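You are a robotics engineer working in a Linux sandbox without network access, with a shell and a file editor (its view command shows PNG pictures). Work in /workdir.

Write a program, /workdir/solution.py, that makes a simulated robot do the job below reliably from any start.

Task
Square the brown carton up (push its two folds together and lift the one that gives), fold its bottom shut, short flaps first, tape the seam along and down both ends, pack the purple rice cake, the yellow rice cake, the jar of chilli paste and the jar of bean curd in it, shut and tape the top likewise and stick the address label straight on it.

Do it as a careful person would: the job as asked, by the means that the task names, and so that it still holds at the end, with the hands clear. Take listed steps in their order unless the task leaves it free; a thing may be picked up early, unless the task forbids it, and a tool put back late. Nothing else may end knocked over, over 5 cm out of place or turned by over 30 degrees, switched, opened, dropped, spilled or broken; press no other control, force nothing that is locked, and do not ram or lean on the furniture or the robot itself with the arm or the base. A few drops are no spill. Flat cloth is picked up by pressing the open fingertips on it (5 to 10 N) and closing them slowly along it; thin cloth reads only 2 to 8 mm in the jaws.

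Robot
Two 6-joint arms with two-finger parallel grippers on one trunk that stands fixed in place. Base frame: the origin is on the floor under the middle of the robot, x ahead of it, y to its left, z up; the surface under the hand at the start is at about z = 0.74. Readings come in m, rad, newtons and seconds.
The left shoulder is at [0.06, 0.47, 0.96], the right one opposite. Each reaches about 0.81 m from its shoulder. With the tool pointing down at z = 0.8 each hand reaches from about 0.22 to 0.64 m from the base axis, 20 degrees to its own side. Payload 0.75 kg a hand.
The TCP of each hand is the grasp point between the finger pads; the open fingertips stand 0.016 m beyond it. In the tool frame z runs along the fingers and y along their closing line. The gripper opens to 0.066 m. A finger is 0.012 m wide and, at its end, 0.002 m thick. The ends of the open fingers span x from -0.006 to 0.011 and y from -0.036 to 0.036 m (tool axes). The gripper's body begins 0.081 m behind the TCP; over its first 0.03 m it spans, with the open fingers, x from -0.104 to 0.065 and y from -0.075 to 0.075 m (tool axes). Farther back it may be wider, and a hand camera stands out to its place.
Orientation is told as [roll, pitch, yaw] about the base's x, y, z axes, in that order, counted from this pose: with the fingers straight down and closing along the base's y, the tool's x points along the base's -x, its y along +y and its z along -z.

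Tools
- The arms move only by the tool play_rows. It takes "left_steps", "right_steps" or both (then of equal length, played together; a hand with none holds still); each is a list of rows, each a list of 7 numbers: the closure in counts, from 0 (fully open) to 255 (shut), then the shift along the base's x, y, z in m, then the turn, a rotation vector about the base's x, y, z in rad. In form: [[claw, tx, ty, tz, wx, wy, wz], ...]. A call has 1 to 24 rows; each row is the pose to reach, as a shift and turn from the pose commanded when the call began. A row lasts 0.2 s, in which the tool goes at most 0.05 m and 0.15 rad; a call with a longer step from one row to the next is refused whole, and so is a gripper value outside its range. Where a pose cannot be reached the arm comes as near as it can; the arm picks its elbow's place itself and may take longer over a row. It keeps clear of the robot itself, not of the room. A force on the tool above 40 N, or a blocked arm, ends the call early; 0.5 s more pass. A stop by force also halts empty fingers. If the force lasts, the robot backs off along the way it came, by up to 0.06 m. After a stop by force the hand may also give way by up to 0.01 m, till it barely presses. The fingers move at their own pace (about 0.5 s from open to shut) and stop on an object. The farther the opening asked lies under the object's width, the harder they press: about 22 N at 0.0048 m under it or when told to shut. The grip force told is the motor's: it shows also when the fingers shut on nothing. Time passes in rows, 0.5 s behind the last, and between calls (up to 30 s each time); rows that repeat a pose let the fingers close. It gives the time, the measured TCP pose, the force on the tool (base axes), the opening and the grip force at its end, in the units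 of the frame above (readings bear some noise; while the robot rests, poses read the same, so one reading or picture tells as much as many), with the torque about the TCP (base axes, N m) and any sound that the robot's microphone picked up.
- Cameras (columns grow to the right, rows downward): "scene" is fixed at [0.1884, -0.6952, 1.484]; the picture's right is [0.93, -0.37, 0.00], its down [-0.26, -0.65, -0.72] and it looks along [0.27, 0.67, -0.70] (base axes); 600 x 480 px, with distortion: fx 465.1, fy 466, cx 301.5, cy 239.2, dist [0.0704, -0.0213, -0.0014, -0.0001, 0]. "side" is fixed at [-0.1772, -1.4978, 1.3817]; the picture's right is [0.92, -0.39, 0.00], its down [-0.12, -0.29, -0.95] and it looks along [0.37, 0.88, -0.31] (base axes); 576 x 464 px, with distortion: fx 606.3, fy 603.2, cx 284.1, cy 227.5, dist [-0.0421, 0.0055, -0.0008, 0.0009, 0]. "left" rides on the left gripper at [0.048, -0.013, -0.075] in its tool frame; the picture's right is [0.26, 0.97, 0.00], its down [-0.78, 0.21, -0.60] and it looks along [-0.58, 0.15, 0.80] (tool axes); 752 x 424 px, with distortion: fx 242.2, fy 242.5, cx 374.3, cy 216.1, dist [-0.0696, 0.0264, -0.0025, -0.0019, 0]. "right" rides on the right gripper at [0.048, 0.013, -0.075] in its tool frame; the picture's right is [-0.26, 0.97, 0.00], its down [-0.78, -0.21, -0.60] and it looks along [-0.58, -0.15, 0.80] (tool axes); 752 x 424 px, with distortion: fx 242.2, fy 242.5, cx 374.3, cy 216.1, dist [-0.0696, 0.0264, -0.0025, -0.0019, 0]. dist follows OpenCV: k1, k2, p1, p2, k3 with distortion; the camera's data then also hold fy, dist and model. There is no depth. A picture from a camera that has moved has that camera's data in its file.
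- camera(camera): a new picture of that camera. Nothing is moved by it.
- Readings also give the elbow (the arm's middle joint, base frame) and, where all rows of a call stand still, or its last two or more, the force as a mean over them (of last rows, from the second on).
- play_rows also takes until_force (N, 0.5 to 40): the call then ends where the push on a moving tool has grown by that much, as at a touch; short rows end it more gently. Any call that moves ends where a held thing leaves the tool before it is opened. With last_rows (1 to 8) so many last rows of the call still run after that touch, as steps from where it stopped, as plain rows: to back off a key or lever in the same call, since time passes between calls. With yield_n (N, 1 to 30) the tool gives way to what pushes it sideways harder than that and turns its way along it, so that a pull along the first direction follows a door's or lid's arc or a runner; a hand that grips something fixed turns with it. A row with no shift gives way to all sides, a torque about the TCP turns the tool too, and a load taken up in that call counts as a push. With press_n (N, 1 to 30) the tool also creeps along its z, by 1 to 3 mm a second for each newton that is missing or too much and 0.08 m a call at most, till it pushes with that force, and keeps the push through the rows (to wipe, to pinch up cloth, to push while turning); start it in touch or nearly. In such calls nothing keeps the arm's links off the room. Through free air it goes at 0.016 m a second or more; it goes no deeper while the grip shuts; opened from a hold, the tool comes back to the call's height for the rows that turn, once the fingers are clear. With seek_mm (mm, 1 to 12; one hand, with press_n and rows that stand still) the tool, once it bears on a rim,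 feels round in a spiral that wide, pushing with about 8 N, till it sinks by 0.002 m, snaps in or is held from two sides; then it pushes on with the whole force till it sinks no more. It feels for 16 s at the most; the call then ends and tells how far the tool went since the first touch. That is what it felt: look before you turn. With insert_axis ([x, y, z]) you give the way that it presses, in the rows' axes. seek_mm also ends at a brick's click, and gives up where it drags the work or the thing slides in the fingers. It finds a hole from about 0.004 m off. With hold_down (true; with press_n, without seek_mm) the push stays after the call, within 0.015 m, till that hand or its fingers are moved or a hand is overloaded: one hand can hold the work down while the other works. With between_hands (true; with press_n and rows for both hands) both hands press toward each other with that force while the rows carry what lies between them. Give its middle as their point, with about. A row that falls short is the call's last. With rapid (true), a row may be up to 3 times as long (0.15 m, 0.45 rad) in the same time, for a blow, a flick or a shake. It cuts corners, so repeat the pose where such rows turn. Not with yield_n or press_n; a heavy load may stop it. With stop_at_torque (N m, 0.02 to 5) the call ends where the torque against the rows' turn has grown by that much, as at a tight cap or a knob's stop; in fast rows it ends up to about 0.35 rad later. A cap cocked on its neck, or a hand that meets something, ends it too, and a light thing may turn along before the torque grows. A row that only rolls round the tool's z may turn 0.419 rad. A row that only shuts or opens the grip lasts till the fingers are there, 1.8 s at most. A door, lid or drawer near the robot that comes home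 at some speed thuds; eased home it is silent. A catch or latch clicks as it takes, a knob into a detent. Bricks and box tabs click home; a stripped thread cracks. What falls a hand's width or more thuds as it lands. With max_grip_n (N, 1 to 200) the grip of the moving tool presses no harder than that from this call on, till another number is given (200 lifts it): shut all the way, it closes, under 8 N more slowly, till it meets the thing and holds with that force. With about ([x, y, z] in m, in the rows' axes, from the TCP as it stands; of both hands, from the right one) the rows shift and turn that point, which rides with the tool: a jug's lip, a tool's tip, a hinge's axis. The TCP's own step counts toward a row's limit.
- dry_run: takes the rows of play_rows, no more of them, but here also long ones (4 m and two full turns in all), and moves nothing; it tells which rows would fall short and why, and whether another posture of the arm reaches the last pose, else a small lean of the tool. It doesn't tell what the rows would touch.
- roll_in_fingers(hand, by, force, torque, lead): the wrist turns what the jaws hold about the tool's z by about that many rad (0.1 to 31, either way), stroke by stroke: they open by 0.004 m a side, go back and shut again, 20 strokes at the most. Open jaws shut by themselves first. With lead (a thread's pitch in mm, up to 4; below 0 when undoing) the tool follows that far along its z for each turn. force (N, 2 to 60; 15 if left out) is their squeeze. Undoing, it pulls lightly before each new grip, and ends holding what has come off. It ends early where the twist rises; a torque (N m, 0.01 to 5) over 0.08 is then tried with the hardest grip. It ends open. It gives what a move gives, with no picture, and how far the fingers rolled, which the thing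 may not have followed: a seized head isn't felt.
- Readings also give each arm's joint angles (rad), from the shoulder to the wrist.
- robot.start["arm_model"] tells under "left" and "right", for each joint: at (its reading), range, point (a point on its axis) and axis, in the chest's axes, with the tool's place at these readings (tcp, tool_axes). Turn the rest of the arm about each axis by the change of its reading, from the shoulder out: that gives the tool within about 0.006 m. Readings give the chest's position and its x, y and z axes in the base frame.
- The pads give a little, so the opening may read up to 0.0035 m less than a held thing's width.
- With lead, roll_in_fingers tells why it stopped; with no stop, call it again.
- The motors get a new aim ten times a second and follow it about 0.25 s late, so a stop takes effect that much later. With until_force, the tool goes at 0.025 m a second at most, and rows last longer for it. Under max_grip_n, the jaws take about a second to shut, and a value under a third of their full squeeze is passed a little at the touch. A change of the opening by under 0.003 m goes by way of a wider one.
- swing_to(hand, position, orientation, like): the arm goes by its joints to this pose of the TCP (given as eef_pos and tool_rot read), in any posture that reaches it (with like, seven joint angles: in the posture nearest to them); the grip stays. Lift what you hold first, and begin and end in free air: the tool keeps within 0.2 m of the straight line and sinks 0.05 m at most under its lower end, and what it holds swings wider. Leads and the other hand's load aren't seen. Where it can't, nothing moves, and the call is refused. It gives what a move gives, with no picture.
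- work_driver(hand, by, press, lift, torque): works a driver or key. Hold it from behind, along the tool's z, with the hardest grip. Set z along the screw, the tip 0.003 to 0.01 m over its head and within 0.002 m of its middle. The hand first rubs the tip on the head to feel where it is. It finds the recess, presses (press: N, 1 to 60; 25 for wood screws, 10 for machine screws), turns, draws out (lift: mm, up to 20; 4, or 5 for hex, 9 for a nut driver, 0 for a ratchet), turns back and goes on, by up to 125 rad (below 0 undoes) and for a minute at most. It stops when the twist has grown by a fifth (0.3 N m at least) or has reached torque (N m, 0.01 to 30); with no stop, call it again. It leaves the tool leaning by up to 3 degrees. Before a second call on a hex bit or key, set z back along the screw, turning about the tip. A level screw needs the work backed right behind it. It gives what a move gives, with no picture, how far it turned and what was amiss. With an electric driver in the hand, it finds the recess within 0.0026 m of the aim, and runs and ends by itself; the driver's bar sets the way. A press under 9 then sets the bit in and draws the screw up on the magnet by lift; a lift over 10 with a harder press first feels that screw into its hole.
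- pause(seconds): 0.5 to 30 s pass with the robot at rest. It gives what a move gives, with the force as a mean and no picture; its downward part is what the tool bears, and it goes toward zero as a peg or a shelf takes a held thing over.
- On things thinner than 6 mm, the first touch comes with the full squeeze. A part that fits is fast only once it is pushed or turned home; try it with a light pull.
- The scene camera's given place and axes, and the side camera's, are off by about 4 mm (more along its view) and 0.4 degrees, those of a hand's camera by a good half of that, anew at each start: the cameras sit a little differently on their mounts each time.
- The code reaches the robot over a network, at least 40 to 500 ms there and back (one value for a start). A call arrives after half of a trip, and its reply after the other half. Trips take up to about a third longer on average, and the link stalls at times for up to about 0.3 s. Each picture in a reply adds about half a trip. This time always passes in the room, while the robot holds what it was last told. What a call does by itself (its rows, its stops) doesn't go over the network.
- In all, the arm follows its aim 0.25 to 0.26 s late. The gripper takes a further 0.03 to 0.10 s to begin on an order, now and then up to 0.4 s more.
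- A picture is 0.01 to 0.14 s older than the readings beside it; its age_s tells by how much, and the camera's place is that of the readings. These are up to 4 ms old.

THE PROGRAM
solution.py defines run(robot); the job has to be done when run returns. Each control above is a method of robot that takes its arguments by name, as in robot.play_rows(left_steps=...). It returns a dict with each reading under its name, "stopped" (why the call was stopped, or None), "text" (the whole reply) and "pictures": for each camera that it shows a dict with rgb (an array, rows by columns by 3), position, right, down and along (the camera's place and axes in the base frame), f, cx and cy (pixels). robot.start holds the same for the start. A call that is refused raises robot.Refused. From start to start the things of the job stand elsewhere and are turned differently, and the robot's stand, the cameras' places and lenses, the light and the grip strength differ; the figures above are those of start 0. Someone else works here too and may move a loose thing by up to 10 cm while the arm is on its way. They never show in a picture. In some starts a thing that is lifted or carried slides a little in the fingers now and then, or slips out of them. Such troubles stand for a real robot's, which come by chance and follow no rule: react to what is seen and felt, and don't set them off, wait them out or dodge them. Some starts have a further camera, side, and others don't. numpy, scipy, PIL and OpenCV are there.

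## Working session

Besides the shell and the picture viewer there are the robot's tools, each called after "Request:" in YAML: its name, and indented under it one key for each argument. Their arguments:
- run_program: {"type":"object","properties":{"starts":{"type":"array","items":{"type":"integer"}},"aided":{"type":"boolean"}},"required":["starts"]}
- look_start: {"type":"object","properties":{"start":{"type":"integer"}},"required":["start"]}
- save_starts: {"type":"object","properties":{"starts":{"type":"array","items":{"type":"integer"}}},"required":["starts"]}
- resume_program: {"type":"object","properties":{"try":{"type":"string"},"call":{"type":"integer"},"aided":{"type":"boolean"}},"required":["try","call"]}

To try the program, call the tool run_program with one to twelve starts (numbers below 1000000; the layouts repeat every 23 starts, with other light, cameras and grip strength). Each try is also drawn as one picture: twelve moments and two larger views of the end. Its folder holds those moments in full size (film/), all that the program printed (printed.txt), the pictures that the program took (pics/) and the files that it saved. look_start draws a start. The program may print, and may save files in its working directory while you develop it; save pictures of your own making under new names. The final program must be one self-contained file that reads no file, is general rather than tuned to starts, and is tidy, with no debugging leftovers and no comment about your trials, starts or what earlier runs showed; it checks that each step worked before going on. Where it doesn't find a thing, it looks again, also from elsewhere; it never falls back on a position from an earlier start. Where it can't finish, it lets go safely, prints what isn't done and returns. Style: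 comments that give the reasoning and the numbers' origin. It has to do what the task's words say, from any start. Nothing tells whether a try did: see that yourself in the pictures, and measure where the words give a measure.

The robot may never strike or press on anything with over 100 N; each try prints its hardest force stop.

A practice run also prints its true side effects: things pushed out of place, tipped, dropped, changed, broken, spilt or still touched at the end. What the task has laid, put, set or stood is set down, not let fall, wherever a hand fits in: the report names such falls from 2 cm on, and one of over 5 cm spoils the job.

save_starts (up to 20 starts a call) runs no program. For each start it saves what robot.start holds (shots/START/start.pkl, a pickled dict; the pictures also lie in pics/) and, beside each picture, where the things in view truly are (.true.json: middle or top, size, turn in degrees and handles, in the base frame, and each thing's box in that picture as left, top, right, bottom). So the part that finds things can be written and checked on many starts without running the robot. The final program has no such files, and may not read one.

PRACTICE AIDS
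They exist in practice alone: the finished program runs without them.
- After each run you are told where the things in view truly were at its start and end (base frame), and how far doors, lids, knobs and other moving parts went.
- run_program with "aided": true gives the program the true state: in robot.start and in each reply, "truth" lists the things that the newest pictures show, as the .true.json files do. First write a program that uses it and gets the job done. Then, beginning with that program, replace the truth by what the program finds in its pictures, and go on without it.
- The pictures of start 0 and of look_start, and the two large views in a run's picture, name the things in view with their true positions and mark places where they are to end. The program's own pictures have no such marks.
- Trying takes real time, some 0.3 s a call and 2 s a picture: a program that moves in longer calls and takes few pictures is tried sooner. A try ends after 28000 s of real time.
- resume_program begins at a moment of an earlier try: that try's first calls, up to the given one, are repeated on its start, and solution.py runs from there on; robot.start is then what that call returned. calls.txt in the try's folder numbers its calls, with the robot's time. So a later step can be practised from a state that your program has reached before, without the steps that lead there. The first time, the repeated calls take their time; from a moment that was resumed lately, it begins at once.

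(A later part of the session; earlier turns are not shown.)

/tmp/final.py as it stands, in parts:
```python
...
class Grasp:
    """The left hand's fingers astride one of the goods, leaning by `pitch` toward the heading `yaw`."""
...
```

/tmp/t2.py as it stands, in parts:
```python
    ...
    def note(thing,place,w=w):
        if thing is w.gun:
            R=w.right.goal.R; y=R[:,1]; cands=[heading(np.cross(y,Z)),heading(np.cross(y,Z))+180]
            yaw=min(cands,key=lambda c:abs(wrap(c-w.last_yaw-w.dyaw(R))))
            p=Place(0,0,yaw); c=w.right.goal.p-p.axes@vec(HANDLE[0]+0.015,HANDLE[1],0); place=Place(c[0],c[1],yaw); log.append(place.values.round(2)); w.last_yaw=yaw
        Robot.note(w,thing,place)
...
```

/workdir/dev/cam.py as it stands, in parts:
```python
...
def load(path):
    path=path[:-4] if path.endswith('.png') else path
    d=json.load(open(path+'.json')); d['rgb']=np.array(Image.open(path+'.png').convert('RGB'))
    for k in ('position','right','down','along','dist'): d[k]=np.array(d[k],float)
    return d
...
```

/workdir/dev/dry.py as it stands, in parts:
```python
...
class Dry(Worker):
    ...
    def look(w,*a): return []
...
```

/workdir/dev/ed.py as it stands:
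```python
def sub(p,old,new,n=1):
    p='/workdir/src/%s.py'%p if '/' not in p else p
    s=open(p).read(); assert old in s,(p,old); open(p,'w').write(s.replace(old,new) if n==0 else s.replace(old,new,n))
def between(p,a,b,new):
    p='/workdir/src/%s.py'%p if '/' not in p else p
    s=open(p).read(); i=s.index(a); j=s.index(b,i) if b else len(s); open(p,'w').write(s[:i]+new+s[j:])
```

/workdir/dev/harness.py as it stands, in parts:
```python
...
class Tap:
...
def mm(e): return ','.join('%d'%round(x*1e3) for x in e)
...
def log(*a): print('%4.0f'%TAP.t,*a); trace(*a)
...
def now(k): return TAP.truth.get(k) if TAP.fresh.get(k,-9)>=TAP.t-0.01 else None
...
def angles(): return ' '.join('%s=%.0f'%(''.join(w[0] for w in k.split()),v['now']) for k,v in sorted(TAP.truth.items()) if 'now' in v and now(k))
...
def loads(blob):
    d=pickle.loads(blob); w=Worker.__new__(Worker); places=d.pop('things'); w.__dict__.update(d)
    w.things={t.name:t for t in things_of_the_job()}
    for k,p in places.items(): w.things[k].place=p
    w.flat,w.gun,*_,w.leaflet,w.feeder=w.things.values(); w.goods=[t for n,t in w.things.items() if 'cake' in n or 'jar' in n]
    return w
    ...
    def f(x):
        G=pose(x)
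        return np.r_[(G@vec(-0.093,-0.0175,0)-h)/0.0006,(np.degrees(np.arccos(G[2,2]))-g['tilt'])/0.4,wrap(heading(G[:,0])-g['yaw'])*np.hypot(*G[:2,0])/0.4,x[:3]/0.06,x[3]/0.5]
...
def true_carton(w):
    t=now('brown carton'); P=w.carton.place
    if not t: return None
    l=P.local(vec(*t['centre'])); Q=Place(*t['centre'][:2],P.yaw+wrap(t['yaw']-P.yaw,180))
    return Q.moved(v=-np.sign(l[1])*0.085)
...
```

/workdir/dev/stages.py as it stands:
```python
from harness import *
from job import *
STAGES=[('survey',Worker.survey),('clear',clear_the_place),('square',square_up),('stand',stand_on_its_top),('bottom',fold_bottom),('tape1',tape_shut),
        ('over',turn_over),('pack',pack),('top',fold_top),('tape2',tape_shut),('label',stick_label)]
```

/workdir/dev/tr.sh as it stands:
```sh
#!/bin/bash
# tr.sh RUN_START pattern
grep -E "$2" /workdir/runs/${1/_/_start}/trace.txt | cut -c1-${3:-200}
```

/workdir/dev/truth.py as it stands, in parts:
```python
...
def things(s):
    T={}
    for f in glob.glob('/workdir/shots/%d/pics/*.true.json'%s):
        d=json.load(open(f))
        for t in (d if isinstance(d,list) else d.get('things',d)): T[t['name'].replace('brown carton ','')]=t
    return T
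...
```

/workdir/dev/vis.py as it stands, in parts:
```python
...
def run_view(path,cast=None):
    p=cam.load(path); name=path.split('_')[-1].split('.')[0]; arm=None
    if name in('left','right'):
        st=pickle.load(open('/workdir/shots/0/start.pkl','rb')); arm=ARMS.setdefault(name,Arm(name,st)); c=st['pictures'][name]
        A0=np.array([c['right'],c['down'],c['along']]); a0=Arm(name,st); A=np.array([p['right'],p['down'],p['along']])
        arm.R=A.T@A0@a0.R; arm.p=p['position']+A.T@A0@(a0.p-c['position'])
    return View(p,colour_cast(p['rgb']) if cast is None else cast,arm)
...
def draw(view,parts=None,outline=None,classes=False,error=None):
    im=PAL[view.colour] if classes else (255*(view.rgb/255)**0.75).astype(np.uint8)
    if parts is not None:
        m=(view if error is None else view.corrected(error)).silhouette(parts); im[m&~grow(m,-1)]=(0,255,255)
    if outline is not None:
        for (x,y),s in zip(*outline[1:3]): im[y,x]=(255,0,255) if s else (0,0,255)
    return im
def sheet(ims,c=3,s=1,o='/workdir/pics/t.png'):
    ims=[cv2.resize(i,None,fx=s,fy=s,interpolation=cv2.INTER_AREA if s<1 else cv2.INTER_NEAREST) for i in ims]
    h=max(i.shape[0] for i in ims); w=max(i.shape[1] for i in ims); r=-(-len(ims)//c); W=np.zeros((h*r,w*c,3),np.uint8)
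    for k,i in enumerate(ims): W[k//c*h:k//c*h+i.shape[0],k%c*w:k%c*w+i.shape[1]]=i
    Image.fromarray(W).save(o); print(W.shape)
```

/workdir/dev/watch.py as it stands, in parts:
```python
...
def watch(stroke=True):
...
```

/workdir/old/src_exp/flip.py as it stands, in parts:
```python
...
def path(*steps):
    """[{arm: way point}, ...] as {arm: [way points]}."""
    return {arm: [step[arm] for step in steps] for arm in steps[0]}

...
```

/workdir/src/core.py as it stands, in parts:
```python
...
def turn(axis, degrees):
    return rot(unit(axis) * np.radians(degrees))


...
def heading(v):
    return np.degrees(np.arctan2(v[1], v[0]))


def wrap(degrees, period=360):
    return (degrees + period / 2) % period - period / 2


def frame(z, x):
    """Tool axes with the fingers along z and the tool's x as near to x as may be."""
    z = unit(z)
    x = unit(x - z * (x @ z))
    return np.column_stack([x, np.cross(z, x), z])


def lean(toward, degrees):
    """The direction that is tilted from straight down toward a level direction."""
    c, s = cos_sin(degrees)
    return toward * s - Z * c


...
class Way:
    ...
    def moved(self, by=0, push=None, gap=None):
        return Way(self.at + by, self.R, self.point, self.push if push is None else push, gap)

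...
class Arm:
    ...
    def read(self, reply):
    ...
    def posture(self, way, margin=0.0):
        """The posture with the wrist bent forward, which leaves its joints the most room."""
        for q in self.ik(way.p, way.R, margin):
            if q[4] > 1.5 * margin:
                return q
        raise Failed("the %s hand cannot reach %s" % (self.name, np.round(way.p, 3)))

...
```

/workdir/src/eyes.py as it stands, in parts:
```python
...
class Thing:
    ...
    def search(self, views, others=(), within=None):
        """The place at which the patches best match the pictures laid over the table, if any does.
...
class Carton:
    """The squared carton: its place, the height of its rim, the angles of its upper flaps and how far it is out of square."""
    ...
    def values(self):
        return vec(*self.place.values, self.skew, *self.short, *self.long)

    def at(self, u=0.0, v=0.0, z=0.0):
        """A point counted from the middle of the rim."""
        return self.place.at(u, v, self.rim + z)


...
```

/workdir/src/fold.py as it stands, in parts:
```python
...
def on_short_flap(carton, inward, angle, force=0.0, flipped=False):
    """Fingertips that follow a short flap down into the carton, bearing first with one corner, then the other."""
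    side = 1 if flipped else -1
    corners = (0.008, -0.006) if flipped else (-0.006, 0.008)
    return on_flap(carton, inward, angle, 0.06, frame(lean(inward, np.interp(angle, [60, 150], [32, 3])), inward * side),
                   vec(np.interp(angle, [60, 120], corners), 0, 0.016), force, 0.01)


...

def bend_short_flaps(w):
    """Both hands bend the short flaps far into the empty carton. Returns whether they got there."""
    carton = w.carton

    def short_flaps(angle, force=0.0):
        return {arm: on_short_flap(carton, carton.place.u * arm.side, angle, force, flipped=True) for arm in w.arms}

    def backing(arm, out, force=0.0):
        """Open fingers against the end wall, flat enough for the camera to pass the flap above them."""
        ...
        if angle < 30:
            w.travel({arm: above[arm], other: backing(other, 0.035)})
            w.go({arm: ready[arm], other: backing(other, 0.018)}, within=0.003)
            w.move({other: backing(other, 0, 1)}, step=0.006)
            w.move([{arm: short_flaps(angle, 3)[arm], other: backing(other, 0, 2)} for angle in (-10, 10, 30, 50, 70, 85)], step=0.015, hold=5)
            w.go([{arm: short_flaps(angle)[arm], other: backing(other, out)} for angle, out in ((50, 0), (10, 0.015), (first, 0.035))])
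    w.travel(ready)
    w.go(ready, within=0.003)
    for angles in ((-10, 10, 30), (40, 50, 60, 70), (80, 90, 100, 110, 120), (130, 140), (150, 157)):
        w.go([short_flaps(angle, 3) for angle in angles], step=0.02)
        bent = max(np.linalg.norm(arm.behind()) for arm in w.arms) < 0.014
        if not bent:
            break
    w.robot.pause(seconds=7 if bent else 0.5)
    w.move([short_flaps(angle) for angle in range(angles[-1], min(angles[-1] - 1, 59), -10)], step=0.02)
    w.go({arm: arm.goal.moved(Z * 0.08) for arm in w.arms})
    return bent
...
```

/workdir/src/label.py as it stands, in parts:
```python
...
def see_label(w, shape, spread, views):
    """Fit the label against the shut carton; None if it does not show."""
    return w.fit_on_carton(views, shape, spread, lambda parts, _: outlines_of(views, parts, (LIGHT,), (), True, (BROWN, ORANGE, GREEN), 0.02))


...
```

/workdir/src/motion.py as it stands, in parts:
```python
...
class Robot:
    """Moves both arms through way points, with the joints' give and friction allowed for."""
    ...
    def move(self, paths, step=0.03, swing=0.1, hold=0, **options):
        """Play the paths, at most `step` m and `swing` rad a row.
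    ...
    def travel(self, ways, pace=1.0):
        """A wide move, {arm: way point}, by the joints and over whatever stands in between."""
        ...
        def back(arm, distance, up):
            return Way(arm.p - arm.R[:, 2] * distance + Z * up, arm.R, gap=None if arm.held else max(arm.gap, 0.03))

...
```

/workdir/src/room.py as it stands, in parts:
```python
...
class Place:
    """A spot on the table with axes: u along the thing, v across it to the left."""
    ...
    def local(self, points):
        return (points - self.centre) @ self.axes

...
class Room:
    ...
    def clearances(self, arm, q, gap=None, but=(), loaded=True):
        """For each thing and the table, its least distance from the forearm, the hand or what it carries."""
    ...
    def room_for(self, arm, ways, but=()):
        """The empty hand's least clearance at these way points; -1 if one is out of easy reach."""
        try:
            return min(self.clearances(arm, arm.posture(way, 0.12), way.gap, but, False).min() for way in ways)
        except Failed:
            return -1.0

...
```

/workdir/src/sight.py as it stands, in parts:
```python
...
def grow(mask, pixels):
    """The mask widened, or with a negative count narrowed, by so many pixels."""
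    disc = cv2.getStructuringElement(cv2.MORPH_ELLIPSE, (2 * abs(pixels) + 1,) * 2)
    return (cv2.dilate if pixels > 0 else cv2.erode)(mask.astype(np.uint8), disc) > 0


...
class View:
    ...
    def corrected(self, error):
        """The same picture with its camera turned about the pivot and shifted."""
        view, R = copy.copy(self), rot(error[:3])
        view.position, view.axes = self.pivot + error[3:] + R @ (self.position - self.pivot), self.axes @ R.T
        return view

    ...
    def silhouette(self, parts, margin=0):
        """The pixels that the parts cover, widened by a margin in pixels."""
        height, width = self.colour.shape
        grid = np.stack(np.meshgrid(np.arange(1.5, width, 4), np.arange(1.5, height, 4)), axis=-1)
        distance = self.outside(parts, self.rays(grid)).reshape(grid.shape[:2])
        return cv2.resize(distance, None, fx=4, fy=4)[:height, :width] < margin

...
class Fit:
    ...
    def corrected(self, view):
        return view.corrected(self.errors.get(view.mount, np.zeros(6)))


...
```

```bash
cd /workdir; cat > /tmp/t4.py <<'EOF'
import sys; sys.path[:0]=['dev','src']
from job import *
import harness,pickle
w=harness.loads(pickle.load(open('runs/089_start37/marks.pkl','rb'))['survey'][1])
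th=w.things['jar of bean curd']; print({n:t.place and t.place.values.round(3) for n,t in w.things.items()})
w.note(w.things['purple rice cake'],Place(0.32,0.362,56))
L=w.left
for xy in ((0.671,0.063),(0.67,0.049),(0.70,0.049)):
  p=Place(*xy,0); w.note(th,p); out=heading(p.centre-L.shoulder)
  for pitch in (40,50,55,60,65,70):
    row=[]
    for d in (-30,-20,-10,0,10,20,30,40):
        g=Grasp(th,p,out+d,pitch); ways=[g.back(x) for x in (0,0.03,0.07)]+[g.way.moved(Z*0.05)]
        c=w.room.room_for(L,ways,[th.name])
        try: c2=min(w.room.clearances(L,L.posture(x,0.02),x.gap,[th.name],False).min() for x in ways)
        except Failed: c2=-1
        row.append('%4s/%-4s'%tuple('x' if v==-1 else '%d'%(v*1e3) for v in (c,c2)))
    print(xy,pitch,*row)
EOF
python /tmp/t4.py; dev/tr.sh 089_37 'find jar of bean|pick' 140 | tail -12
```

```text
{'flat carton': array([  0.364,  -0.18 , -98.727]), 'tape gun': array([ 0.509, -0.517, -4.393]), 'purple rice cake': array([0.311, 0.11 , 7.777]), 'yellow rice cake': array([ 0.418,  0.327, 50.43 ]), 'jar of chilli paste': array([ 0.346,  0.215, -1.345]), 'jar of bean curd': array([0.628, 0.043, 8.348]), 'leaflet': array([ 0.826, -0.244,  0.   ]), 'label feeder': array([ 0.563,  0.161, 22.333])}
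(0.671, 0.063) 40    x/x       x/x       x/x       x/x       x/x       x/x       x/x       x/x   
(0.671, 0.063) 50    x/x       x/x       x/-30     x/-28     x/-28     x/x       x/x       x/x   
(0.671, 0.063) 55    x/x       x/x       x/-38     x/x       x/-30     x/x       x/x       x/x   
(0.671, 0.063) 60    x/x       x/x     -48/-48     x/x     -31/-31     x/x       x/x       x/x   
(0.671, 0.063) 65    x/x       x/x     -55/-55     x/x     -32/-32     x/x       x/x       x/x   
(0.671, 0.063) 70    x/x       x/x       x/-55     x/x       x/-31     x/x       x/x       x/x   
(0.67, 0.049) 40    x/x       x/x       x/x       x/x       x/x       x/x       x/x       x/x   
(0.67, 0.049) 50    x/x       x/x       x/x       x/x       x/x       x/x       x/x       x/x   
(0.67, 0.049) 55    x/x       x/x       x/x       x/x       x/x       x/x       x/x       x/x   
(0.67, 0.049) 60    x/x       x/x       x/-43     x/x       x/-20     x/x       x/x       x/x   
(0.67, 0.049) 65    x/x       x/x       x/-43     x/x       x/-20     x/x       x/x       x/x   
(0.67, 0.049) 70    x/x       x/x       x/x       x/x       x/x       x/x       x/x       x/x   
(0.7, 0.049) 40    x/x       x/x       x/x       x/x       x/x       x/x       x/x       x/x   
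(0.7, 0.049) 50    x/x       x/x       x/x       x/x       x/x       x/x       x/x       x/x   
(0.7, 0.049) 55    x/x       x/x       x/x       x/x       x/x       x/x       x/x       x/x   
(0.7, 0.049) 60    x/x       x/x       x/x       x/x       x/x       x/x       x/x       x/x   
(0.7, 0.049) 65    x/x       x/x       x/x       x/x       x/x       x/x       x/x       x/x   
(0.7, 0.049) 70    x/x       x/x       x/x       x/x       x/x       x/x       x/x       x/x   
   5 find jar of bean curd [0.63 0.04 8.35] err 12,-5,0 205/0.99
  17 #8 pick:139 l p320.7,112.6,831.0 e-2,1,0 F1,-1,1 w66
  19 #10 pick:147 l p304.8,112.2,810.0 e0,1,-1 F0,0,1 w66
  20 #11 pick:148 l p304.0,112.9,760.3 e-1,1,-1 F0,0,0 w66
  22 #12 pick:149 l p303.2,113.2,758.7 e-1,2,-2 F-1,0,3 w49
  23 #13 pick:154 l p304.3,111.4,807.6 e0,0,-3 F0,1,-4 w49
  36 find jar of bean curd [0.62 0.04 3.55] err 5,-4,0 135/0.99
  39 #21 pick:139 l p576.2,56.9,833.8 e-2,0,0 F0,0,2 w66
  39 find jar of bean curd [ 0.68  0.06 10.53] err 7,9,0 77/0.99
  48 find jar of bean curd [ 0.68  0.04 -0.49] err 7,-7,0 129/1.00
  57 find jar of bean curd [0.67 0.05 1.38] err 7,-5,0 126/1.00
```

```bash
cd /workdir; cat dev/res.sh; cat > /tmp/t5.py <<'EOF'
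import sys; sys.path[:0]=['dev','src']
from job import *
import harness,pickle
w=harness.loads(pickle.load(open('runs/089_start52/marks.pkl','rb'))['stand'][1])
for pl in ((0.39,-0.08,-90),(0.41,-0.06,-100),(0.37,-0.1,-80),(0.39,-0.15,-90),(0.41,-0.17,-100),(0.365,-0.13,-100)):
  c=Carton(Place(*pl),UPSIDE_DOWN); print(pl)
  for arm in w.arms:
    for side in (1,-1):
        inward=c.place.u*arm.side; row=[]
        for tilt,out in ((55,0.055),(55,0),(30,0),(10,0)):
            R=frame(lean(inward,tilt),c.place.v*side)
            way=Way(c.at(z=-0.016)-inward*(LENGTH/2+0.004+out),R,vec(0.002,-np.sign(R[:,1]@inward)*0.033,0.016))
            try: q=arm.posture(way); row.append(str(np.degrees(q[3:]).round().astype(int)))
            except Failed: row.append('x')
        r=on_short_flap(c,inward,-20,flipped=True)
        print('  ',arm.name,side,*row,'| ready',np.degrees(arm.posture(r)[3:]).round())
EOF
python /tmp/t5.py
```

```text
#!/bin/bash
# res.sh RUN_START stage_done until [tries]: writes the stub for a resumed run and prints the call number
cat > /workdir/solution.py <<F
import sys; sys.path.insert(0,'/workdir/dev')
from watch import *
def run(robot):
    watch()
    run_stages(robot,STAGES,Worker,resume=('runs/${1/_/_start}','$2'),until='$3',tries=${4:-1})
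F
grep -o "$2@[0-9]*" /workdir/runs/${1/_/_start}/printed.txt
(0.39, -0.08, -90)
   left 1 [ 70  47 166] [ 69  43 173] [  25   55 -144] [   6   79 -129] | ready [ 28.  59. 120.]
   left -1 [ 70  47 -14] [69 43 -7] [25 55 36] [ 6 79 51] | ready [ 28.  59. 120.]
   right 1 [ 65  63 152] [ 68  57 156] [  32   54 -167] [   9   65 -145] | ready [33. 64. 98.]
   right -1 [ 65  64 -28] [ 68  57 -23] [32 55 13] [ 9 66 35] | ready [33. 64. 98.]
(0.41, -0.06, -100)
   left 1 [ 62  63 166] [ 62  59 171] [  28   65 -158] [   8   84 -143] | ready [ 31.  71. 107.]
   left -1 [ 62  63 -14] [62 59 -9] [28 66 22] [ 8 85 37] | ready [ 31.  71. 107.]
   right 1 [ 73  51 156] [ 75  45 160] [  29   48 -153] [   7   65 -131] | ready [ 31.  56. 112.]
   right -1 [ 72  51 -24] [ 75  45 -20] [29 48 27] [ 7 65 48] | ready [ 31.  56. 112.]
(0.37, -0.1, -80)
   left 1 [ 81  29 167] x [  18   47 -126] [   4   76 -113] | ready [ 21.  49. 139.]
   left -1 [ 81  30 -12] [75 27 -3] [18 47 54] [ 4 77 66] | ready [ 21.  49. 139.]
   right 1 [ 58  74 149] [ 62  68 153] x [  10   67 -157] | ready [34. 72. 87.]
   right -1 [ 58  74 -31] [ 62  68 -27] [33 62  1] [10 67 23] | ready [34. 72. 87.]
(0.39, -0.15, -90)
   left 1 [ 68  42 175] x [  21   61 -135] x | ready [ 24.  61. 129.]
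   left -1 [68 42 -5] [63 40  4] [21 61 45] x | ready [ 24.  61. 129.]
   right 1 [ 59  72 147] [ 64  65 151] x [  10   64 -154] | ready [34. 69. 88.]
   right -1 [ 59  72 -33] [ 64  65 -29] [34 58  3] [10 64 26] | ready [34. 69. 88.]
(0.41, -0.17, -100)
   left 1 x [  57   56 -173] x x | ready [ 27.  78. 122.]
   left -1 [59 58  0] [56 56  8] x x | ready [ 27.  78. 122.]
   right 1 [ 63  66 148] [ 68  59 152] [  34   53 -170] [   9   62 -146] | ready [34. 65. 94.]
   right -1 [ 63  66 -32] [ 68  59 -28] [34 54  9] [ 9 62 34] | ready [34. 65. 94.]
(0.365, -0.13, -100)
   left 1 [ 65  54 170] x [  25   64 -148] [   7   93 -134] | ready [ 28.  67. 117.]
   left -1 [64 55 -9] [63 51 -3] [25 65 32] [ 7 95 46] | ready [ 28.  67. 117.]
   right 1 [ 68  60 150] [ 73  52 154] [  32   48 -161] [   8   60 -136] | ready [ 33.  59. 103.]
   right -1 [ 68  60 -30] [ 73  52 -26] [32 48 18] [ 8 60 43] | ready [ 33.  59. 103.]
```

```bash
cd /workdir; python - <<'EOF'
import sys; sys.path[:0]=['dev']
from ed import *
between('fold','def bend_short_flaps','''    for angles in ((-10, 10, 30)''','''def start_short_flaps(w):
    """Fold both short flaps most of the way, each with the upper finger of an open hand.

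    The light carton slides away from the stiffer crease until the other hand's lower finger stops it at the wall."""
    carton = w.carton

    def astride(tilt, out=0.0, force=0.0):
        return {arm: Way(carton.at(z=-0.016) - inward * (LENGTH / 2 + 0.004 + out), frame(lean(inward, tilt), -carton.place.v),
                         vec(0.002, -arm.side * FULL_OPENING / 2, 0.016), inward * force, FULL_OPENING)
                for arm in w.arms for inward in [carton.place.u * arm.side]}

    w.travel(astride(55, 0.075))
    w.go(astride(55, 0.055), within=0.003)
    w.move([astride(55, 0.035, 1), astride(55, 0.015, 4), astride(53, 0, 4), astride(35, 0, 3), astride(18, 0, 2)], step=0.012, hold=8)
    w.go([astride(50, 0.01), astride(55, 0.05)])


def bend_short_flaps(w):
    """Both hands bend the short flaps far into the empty carton. Returns whether they got there."""
    carton = w.carton

    def short_flaps(angle, force=0.0):
        return {arm: on_short_flap(carton, carton.place.u * arm.side, angle, force, flipped=True) for arm in w.arms}

    if min(carton.short) < 35:
        start_short_flaps(w)
    w.travel({arm: way.moved(Z * 0.03, gap=way.gap) for arm, way in short_flaps(-10).items()})
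    w.go(short_flaps(-10), within=0.003)
''')
sub('fold','for angles in ((-10, 10, 30), (40, 50, 60, 70), (80,','for angles in ((10, 30, 40, 50, 60, 70), (80,')
EOF
python - <<'EOF'
import sys; sys.path[:0]=['/workdir/dev','/workdir/src']
from job import *
u=turn(Z,-90)@X; v=turn(Z,-90)@Y
for side in (1,-1):
    R=frame(lean(u*side,55),-v); print(side,(R@vec(0,-side*0.033,0)).round(3))
EOF
cat dev/watch.py | head -70; dev/res.sh 089_52 stand bottom
```

```text
1 [ 0.    -0.019  0.027]
-1 [-0.     0.019  0.027]
"""extra logging against the truth"""
from stages import *
import tape, harness
def watch(stroke=True):
    al=tape.Stroke.align
    def align(s,w,rolling=False):
        lk=w.look; got=[]; w.look=lambda *a: got.append(lk(*a)) or got[-1]
        pre=dict(carton=copy.deepcopy(w.carton),p=w.right.p,R=w.right.R,point=w.right.goal.point,in_hand=s.in_hand.copy(),rolling=rolling,lp=w.left.p,lR=w.left.R)
        try: return align2(s,w,rolling)
        finally:
            del w.look; P=true_carton(w)
            dump('align',dict(pre,views=[slim(v) for v in got[0]],gun=true_gun(w),true=P and P.values,angles=angles()))
    def align2(s,w,rolling=False):
        r0=s.roller.copy(); here=lambda: w.right.point(w.right.goal.point+s.roller-r0); before=here(); r=al(s,w,rolling); t=true_roller(w)
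        loc=lambda p: w.carton.place.local(p)-Z*w.carton.rim
        trace('align'+'R'*rolling,'moved',mm(loc(here())-loc(before)),'left over',t and mm(t[0]-loc(here())),'true',t and (mm(t[0]),t[2])); return r
    gb=tape.gap_between_flaps
    def gap(view,carton):
        r=gb(view,carton); P=true_carton(type('W',(),dict(carton=carton))); trace('gap',mm([r]),'true carton off',P and mm(carton.place.local(P.at(-0.08))-vec(-0.08,0,0))); return r
    tape.gap_between_flaps=gap
    tape.Stroke.align=align
    bs=tape.bare_spots
    def bare(w):
        b=bs(w); (log if b else trace)('bare',[mm(x) for x in b]); return b
    tape.bare_spots=bare
    mv=Robot.move
    def watched(w,paths,**k):
        r=mv(w,paths,**k); c=caller()
        if stroke and c.startswith(('lay_','roll_on')) and w.right in listed(paths) and w.right.goal.push.any() and traceback.extract_stack()[-2].name!='bear' and not c.startswith('lay_far'):
            w.look(); t=true_roller(w); trace('   true',c,t and (mm(t[0]),t[1].round(),t[2]),'w%.1f'%(w.right.width*1e3),now('brown carton') and (mm(now('brown carton')['centre']),now('brown carton')['tilt']),'')
        return r
    Robot.move=watched
    import label
    sl=label.see_label
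    def see(w,shape,spread,views):
        r=sl(w,shape,spread,views); t=now('address label'); P=true_carton(w)
        log('label',None if r is None else (mm(r[:3] if len(r)>3 else r[:2]),(r[3:] if len(r)>3 else r[2:]).round()),'true',t and P and (mm(P.local(vec(*t['centre']))-Z*w.carton.rim),round(wrap(t['yaw']-P.yaw,180)),t['tilt'])); return r
    label.see_label=see
stand@110
```

```bash
cd /workdir; python - <<'EOF'
import sys; sys.path[:0]=['dev']
from ed import *
sub('fold','vec(0.002, -arm.side * FULL_OPENING / 2, 0.016), inward * force','vec(0.002, arm.side * FULL_OPENING / 2, 0.016), inward * force')
sub('/workdir/dev/watch.py',"""        return r
    Robot.move=watched""","""        if c.startswith('start_short') and (k.get('hold') or flaps):
            w.look(); P=true_carton(w); log('   flaps',c,P and (mm(w.carton.place.local(P.centre)[:2]),round(wrap(P.yaw-w.carton.place.yaw,180))),(now('brown carton') or {}).get('tilt'),angles())
        return r
    Robot.move=watched""")
sub('/workdir/dev/watch.py','def watch(stroke=True):','def watch(stroke=True,flaps=False):')
EOF
sed -i 's/^    watch()/    watch(flaps=True)/' solution.py; cat solution.py; python dev/dry.py 2 6 | cut -c1-250
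```

```text
import sys; sys.path.insert(0,'/workdir/dev')
from watch import *
def run(robot):
    watch(flaps=True)
    run_stages(robot,STAGES,Worker,resume=('runs/089_start52','stand'),until='bottom',tries=1)
2 t=952 flat [  0.445  -0.205 -95.   ] 2 pack -0.075 route drag_by_flap r 15 | pick/l/feeder -12
6 t=950 flat [  0.445  -0.13  -90.   ] 16 pack -0.025 route drag_by_flap r 13 |
```

Request:
resume_program:
  try: "runs/089_start52"
  call: 110
  aided: true

```text
start 52: the program ran to its end; ended at 360 s after 89 calls; force stops 0; side effects: none; picture: runs/090_start52/film.png
truly, at the start (base frame, m): brown carton middle [0.483, -0.109, 0.742], turned -92.0 degrees; purple rice cake middle [0.363, 0.109, 0.758], turned -75.0 degrees; brown carton inside top [0.433, -0.107, 0.828], turned -92.0 degrees; yellow rice cake middle [0.479, 0.168, 0.758], turned 5.0 degrees; jar of chilli paste middle [0.44, 0.31, 0.769], turned -55.0 degrees; jar of bean curd middle [0.641, 0.131, 0.769], turned 177.0 degrees; address label middle [0.574, 0.273, 0.815], turned -105.0 degrees; label feeder middle [0.599, 0.267, 0.777], turned -105.0 degrees; brown carton left bottom flap middle [0.389, -0.07, 0.749], turned to 0.0 degrees (shut 90.0, open 0.0); brown carton front bottom flap middle [0.384, -0.105, 0.742], turned to 0.0 degrees (shut 90.0, open 0.0); brown carton left wall middle [0.484, -0.074, 0.749], turned to 2.0 degrees (shut 90.0, open 0.0); brown carton back bottom flap middle [0.378, -0.275, 0.752], turned to 0.0 degrees (shut 90.0, open 0.0); brown carton left top flap middle [0.579, -0.077, 0.749], turned to 0.0 degrees (shut 90.0, open 0.0); brown carton right bottom flap middle [0.381, -0.31, 0.745], turned to -0.0 degrees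 (shut 90.0, open 0.0); brown carton back wall middle [0.477, -0.278, 0.752], turned to 178.0 degrees (shut 90.0, open 0.0); brown carton front top flap middle [0.582, -0.112, 0.742], turned to 0.0 degrees (shut 90.0, open 0.0)
truly, at the end (base frame, m): brown carton middle [0.342, -0.151, 0.881], turned -30.0 degrees; purple rice cake middle [0.36, 0.263, 0.758], turned -151.0 degrees; brown carton inside top [0.386, -0.076, 0.931], turned -30.0 degrees; yellow rice cake middle [0.379, 0.423, 0.758], turned 120.0 degrees; jar of chilli paste middle [0.44, 0.31, 0.769], turned -55.0 degrees; jar of bean curd middle [0.641, 0.131, 0.769], turned 177.0 degrees; address label middle [0.574, 0.273, 0.815], turned -105.0 degrees; brown carton front bottom flap middle [0.36, -0.121, 0.963], turned to 52.8 degrees (shut 90.0, open 0.0); brown carton back bottom flap middle [0.418, -0.034, 0.963], turned to 52.8 degrees (shut 90.0, open 0.0); brown carton back wall middle [0.436, -0.004, 0.881], turned to 92.3 degrees (shut 90.0, open 0.0); brown carton left bottom flap middle [0.32, -0.039, 0.929], turned to 95.2 degrees (shut 90.0, open 0.0); brown carton right bottom flap middle [0.458, -0.116, 0.932], turned to 91.2 degrees (shut 90.0, open 0.0); brown carton left wall middle [0.284, -0.016, 0.881], turned to 87.7 degrees (shut 90.0, open 0.0); brown carton back top flap middle [0.435, -0.006, 0.783], turned to 2.1 degrees (shut 90.0, open 0.0); brown carton right wall middle [0.494, -0.139, 0.881], turned to 87.7 degrees (shut 90.0, open 0.0); brown carton front top flap middle [0.342, -0.151, 0.783], turned to -0.9 degrees (shut 90.0, open 0.0)
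truly, parts that move: brown carton left bottom flap turns from 90 (shut) to 0 (open) degrees: 0 at the start, -3.1 to 158 on the way, 95.2 at the end; brown carton front bottom flap turns from 90 (shut) to 0 (open) degrees: 0 at the start, -59.9 to 90.4 on the way, 52.8 at the end; brown carton left wall turns from 90 (shut) to 0 (open) degrees: 2 at the start, 2 to 135 on the way, 87.7 at the end; brown carton back bottom flap turns from 90 (shut) to 0 (open) degrees: 0 at the start, -33.9 to 90.3 on the way, 52.8 at the end; brown carton left top flap turns from 90 (shut) to 0 (open) degrees: 0 at the start, 0 to 0 on the way, 0 at the end; brown carton right bottom flap turns from 90 (shut) to 0 (open) degrees: -0 at the start, -4 to 151.3 on the way, 91.2 at the end; brown carton back wall turns from 90 (shut) to 0 (open) degrees: 178 at the start, 45 to 178 on the way, 92.3 at the end; brown carton front top flap turns from 90 (shut) to 0 (open) degrees: 0 at the start, -1.5 to 1.3 on the way, -0.9 at the end
 277    flaps start_short_flaps:132 ('-4,-7', 0) 90 bbf=-16 bw=95 fbf=-25 lbf=-1 ltf=0 lw=85 rbf=1 rtf=-0 rw=85
 278    flaps start_short_flaps:133 ('-4,-7', 0) 90 bbf=-16 bw=95 fbf=-25 lbf=-1 ltf=0 lw=85 rbf=1 rtf=-0 rw=85
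 283    flaps start_short_flaps:134 ('10,-1', -2) 90 bbf=-16 bw=89 fbf=-25 lbf=76 ltf=0 lw=91 rbf=77 rtf=-0 rw=91
 285    flaps start_short_flaps:135 ('5,-8', -1) 90 bbf=-16 bw=88 fbf=-25 lbf=41 ltf=0 lw=92 rbf=41 rtf=-0 rw=92
 318 route of right short by 17 mm in ['fold_bottom', 'drag_by_flap']
bottom@199
```

```bash
cd /workdir; cat > /tmp/t6.py <<'EOF'
import sys; sys.path[:0]=['dev','src']
import os,glob
fs=sorted(glob.glob('runs/089_start49/pics/*.png'),key=lambda f:int(os.path.basename(f).split('_')[0]))
print([os.path.basename(f) for f in fs[-11:]])
from PIL import Image
import numpy as np, vis
vis.sheet([np.array(Image.open(f).convert('RGB')) for f in fs[-9:-3]],c=2,s=0.85)
EOF
python /tmp/t6.py; cat src/sight.py | sed -n 95,189p
```

```text
['637_right.png', '641_scene.png', '642_right.png', '645_scene.png', '646_right.png', '665_scene.png', '666_left.png', '667_right.png', '669_scene.png', '670_left.png', '671_right.png']
(1224, 1278, 3)
        for points in parts:
            faces = ConvexHull(np.vstack([points - self.position, np.zeros(3)])).equations
            sides = faces[np.abs(faces[:, 3]) < 1e-9, :3]
            if len(sides):
                distance = np.minimum(distance, (rays @ sides.T).max(axis=1))
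        return np.minimum(distance, 1) * self.f

    def silhouette(self, parts, margin=0):
        """The pixels that the parts cover, widened by a margin in pixels."""
        height, width = self.colour.shape
        grid = np.stack(np.meshgrid(np.arange(1.5, width, 4), np.arange(1.5, height, 4)), axis=-1)
        distance = self.outside(parts, self.rays(grid)).reshape(grid.shape[:2])
        return cv2.resize(distance, None, fx=4, fy=4)[:height, :width] < margin

    def outline(self, mask, behind=(GREEN,), count=240):
        """Pixels along the mask's border, which of them border on what can only lie behind the thing,
        and the choice of a model's parts that they outline."""
        to_mask, to_ground = (cv2.distanceTransform((~region).astype(np.uint8), cv2.DIST_L2, 5)
                              for region in (mask, grow(grow(self.shows(*behind) & ~mask, -1), 1)))
        # Blur leaves a fringe of mixed colour; the true edge runs along its middle.
        fringe = to_mask + to_ground < 6.5
        contours, _ = cv2.findContours((mask | fringe & (to_mask < to_ground)).astype(np.uint8),
                                       cv2.RETR_EXTERNAL, cv2.CHAIN_APPROX_NONE)
        pixels = np.vstack([contour[:, 0] for contour in contours] + [np.zeros((0, 2), int)])
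        pixels = pixels[::len(pixels) // count + 1]
        return self, pixels, to_ground[pixels[:, 1], pixels[:, 0]] < 3.5, list

    def cut_edges(self, within, count=80):
        """The same for the ends of a carton's flaps. They show the corrugation, which has contrast in all directions."""
        rows, columns = np.gradient(self.light)
        a, b, c = (cv2.GaussianBlur(product, (0, 0), 1.6) for product in (rows * rows, columns * columns, rows * columns))
        contrast = np.sqrt(np.maximum((a + b) / 2 - np.hypot((a - b) / 2, c), 0))
        least = max(0.018, 3 * np.median(contrast[within]))
        pixels = np.argwhere(within & (contrast > least) & (contrast > 0.8 * cv2.dilate(contrast, np.ones((5, 5)))))[:, ::-1]
        pixels = pixels[::max(len(pixels) // count + 1, 4)]
        return self, pixels, np.ones(len(pixels), bool), lambda parts: [flap[1::2] for flap in parts[1:]]


class Fit:
    """A model laid over its outlines in one or more pictures.

    shape(*values) gives the model as convex point sets. The values begin at `guess` and are expected
    within `spread` of it. Each camera's pose error is an unknown too, within what the task states;
    the result is told as the `trusted` arm's readings would tell it."""

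    def __init__(self, shape, guess, spread, outlines, trusted=None):
        outlines = [outline for outline in outlines if len(outline[1]) > 8]
        mounts = list(dict.fromkeys(view.mount for view, *_ in outlines))
        scales = np.reshape([[0.05] * 3 + [0.0005 if mount is trusted else 0.006] * 2 + [0.004] if isinstance(mount, Arm)
                             else [0.005] * 6 for mount in mounts], (-1, 6))
        rays = [view.rays(pixels) for view, pixels, *_ in outlines]
        owner = [mounts.index(view.mount) for view, *_ in outlines]
        sure = np.concatenate([outline[2] for outline in outlines] + [np.zeros(0, bool)])
        guess, spread, size = vec(*guess), vec(*spread), len(guess)
        own = np.repeat(owner, [len(ray) for ray in rays])[:, None] == np.arange(len(mounts))

        def misses(x, nudge=0):
            """How far outside the model each border pixel lies; as such it is half a pixel inside."""
            parts, errors = shape(*(guess + x[:size] * spread)), (x[size:].reshape(-1, 6) + nudge) * scales
            return np.concatenate([view.corrected(errors[k]).outside(choice(parts), ray @ rot(errors[k, :3]).T) + 0.6
                                   for (view, _, _, choice), ray, k in zip(outlines, rays, owner)] + [np.zeros(0)])

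        # Gauss-Newton steps in units of the spreads, with ever less weight on pixels that lie far off.
        x, unknowns = np.zeros(size + scales.size), np.eye(size + scales.size)
        gap = misses(x)
        for tolerance in (16, 12, 8, 6, 4, 3, 2, 1.5, 1.5, 1.5) if outlines else ():
            by_value = np.array([misses(x + 0.01 * nudge) - gap for nudge in unknowns[:size]]).T
            by_error = np.array([misses(x, 0.01 * nudge) - gap for nudge in np.eye(6)]).T
            slopes = np.hstack([by_value, (own[:, :, None] * by_error[:, None]).reshape(len(gap), -1)]) / 0.01
            # A border on what may hide the thing only has to lie within it.
            weights = 0.36 * (sure | (gap > 0)) / (tolerance ** 2 + gap ** 2)
            x = x - np.linalg.solve(slopes.T * weights @ slopes + unknowns, slopes.T * weights @ gap + x)
            gap = misses(x)
        self.values = guess + x[:size] * spread
        self.parts = shape(*self.values)
        self.errors = dict(zip(mounts, x[size:].reshape(-1, 6) * scales))
        self.agreeing = sure & (np.abs(gap) < 2.5)
        self.support = int(self.agreeing.sum())
        self.agreement = self.support / max((sure | (gap > 2.5)).sum(), 1)

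    def corrected(self, view):
        return view.corrected(self.errors.get(view.mount, np.zeros(6)))


# ---------------------------------------------------------------- shapes

def box(centre, axes, size):
    signs = np.array(list(itertools.product((-0.5, 0.5), repeat=3)))
    return centre + (signs * size) @ np.transpose(axes)


def drum(centre, axes, rings):
    """A round body about the third axis, from its (height, radius) rings."""
    c, s = cos_sin(np.arange(0, 360, 15))
    return centre + np.vstack([np.column_stack([c * r, s * r, 0 * c + h]) for h, r in rings]) @ np.transpose(axes)
```

View /workdir/pics/t.png

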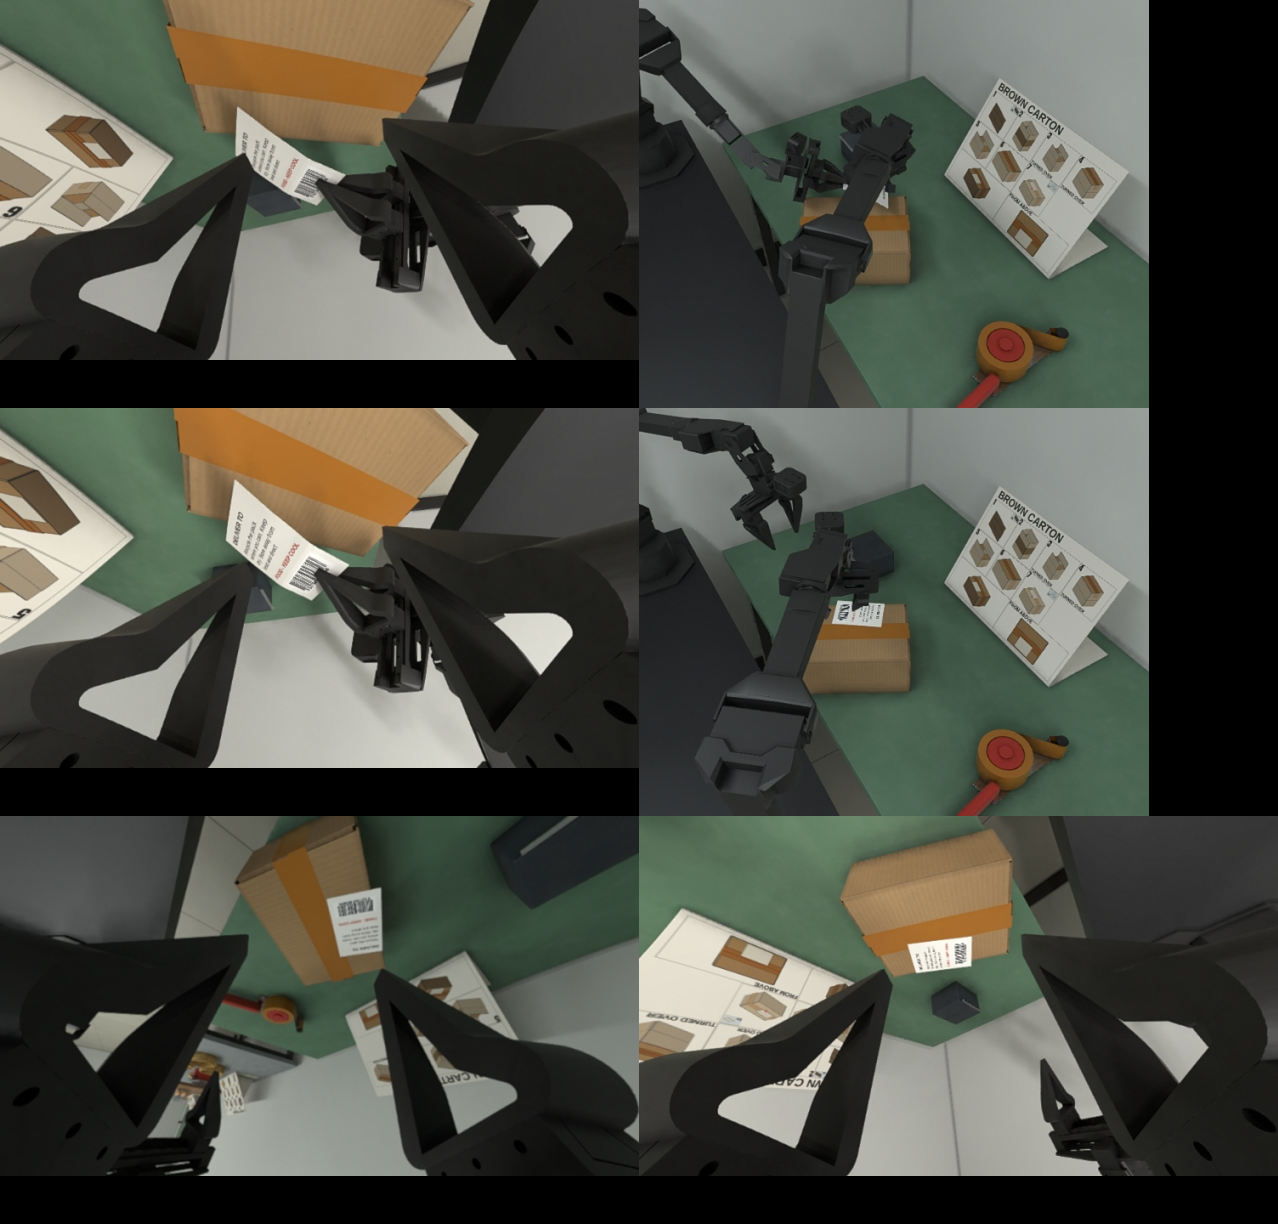

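```bash
cd /workdir; cat > /tmp/t7.py <<'EOF'
import sys; sys.path[:0]=['dev','src']
import os,glob,pickle,re
from job import *
import harness, vis, eyes, label
def setup(run):
    w=harness.loads(pickle.load(open('runs/%s/marks.pkl'%run,'rb'))['tape2'][1])
    fs=sorted(glob.glob('runs/%s/pics/*.png'%run),key=lambda f:int(os.path.basename(f).split('_')[0]))
    lines=[l for l in open('runs/%s/printed.txt'%run) if re.search(r"label \('\S+,\S+,\S+',",l) ]
    n=len(re.findall(r"label \('[-\d]+,[-\d]+,[-\d]+',",open('runs/%s/printed.txt'%run).read()))
    true=re.findall(r"label \('[-\d]+,[-\d]+,[-\d]+',.*?true \('([-\d,]+)', ([-\d]+)",open('runs/%s/printed.txt'%run).read())
    k=max(i for i,f in enumerate(fs) if 'left' in f and 'right' in fs[i+1] ) if 0 else None
    pairs=[(fs[i],fs[i+1]) for i in range(len(fs)-1) if 'scene' in fs[i] and 'right' in fs[i+1]][-n:]
    return w,pairs,true
aside=0.036
def mk(w):
    carton=w.carton
    def hanging(place, du, dv, dz, yaw, roll, *droops):
        axes = place.axes @ turn(Z, yaw) @ turn(X, roll)
        spine = np.cumsum([np.zeros(3)] + [lean(X, 90 - pitch) * LABEL[0] / 3 for pitch in vec(21, 40, 46) + (0, *droops)], axis=0)
        return [place.at(du - 0.027, aside + dv, carton.rim + dz + 0.0925) + np.vstack([spine + Y * side * LABEL[1] / 2 for side in (-1, 1)]) @ axes.T]
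    return hanging
F=eyes.Fit; last=[]
class Fit2(F):
    def __init__(s,*a,**k): F.__init__(s,*a,**k); s.outlines=a[3]; last.append(s)
eyes.Fit=Fit2
if __name__=='__main__':
  ims=[]
  w,pairs,true=setup(sys.argv[1])
  for (a,b),t in zip(pairs,true):
    views=[vis.run_view(a,w.casts['scene']).corrected(w.scene_error),vis.run_view(b,w.casts['right'])]
    r=see_label(w,mk(w),(0.008, 0.01, 0.008, 6, 4, 8, 8),views); f=last[-1]
    print(r,t,f.support,f.agreement,f.values[:3],{getattr(k,'name',k):v for k,v in f.errors.items()})
    for v in views:
        im=vis.draw(f.corrected(v),f.parts[2:]); m=f.corrected(v).silhouette(f.parts[1:2]); im[m&~grow(m,-1)]=(0,255,0)
        for o in f.outlines:
            if o[0] is v:
                for (x,y),s in zip(*o[1:3]): im[y,x]=(255,0,255) if s else (0,0,255)
        ims.append(im[:330,130:560] if v is views[1] else im[120:450,100:450])
  vis.sheet(ims[:4],c=2,s=1.5)
EOF
python /tmp/t7.py 089_start49
```

```text
[  0.001  -0.029   0.025   3.377   7.474 -12.384 -14.833] ('25,40,65', '87') 298 0.8186813186813187 [  0.395  -0.024 -30.124] {'scene': array([-0.007,  0.001,  0.001, -0.001, -0.001, -0.003]), 'right': array([ 0.101,  0.008, -0.036,  0.001,  0.002, -0.009])}
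[ 0.01   0.024  0.007 -6.247 -0.845 -4.752 -5.055] ('26,62,65', '84') 348 0.9560439560439561 [  0.398  -0.02  -30.002] {'scene': array([-0.004, -0.001, -0.   , -0.   , -0.001, -0.004]), 'right': array([ 0.073,  0.001,  0.007, -0.002, -0.001, -0.   ])}
[  0.004  -0.02    0.021   5.361   7.992 -10.601 -15.981] ('26,49,66', '90') 348 0.8613861386138614 [  0.396  -0.023 -29.981] {'scene': array([-0.006,  0.   ,  0.001, -0.001, -0.001, -0.003]), 'right': array([ 0.1  ,  0.016, -0.033,  0.003,  0.003, -0.007])}
(990, 1290, 3)
```

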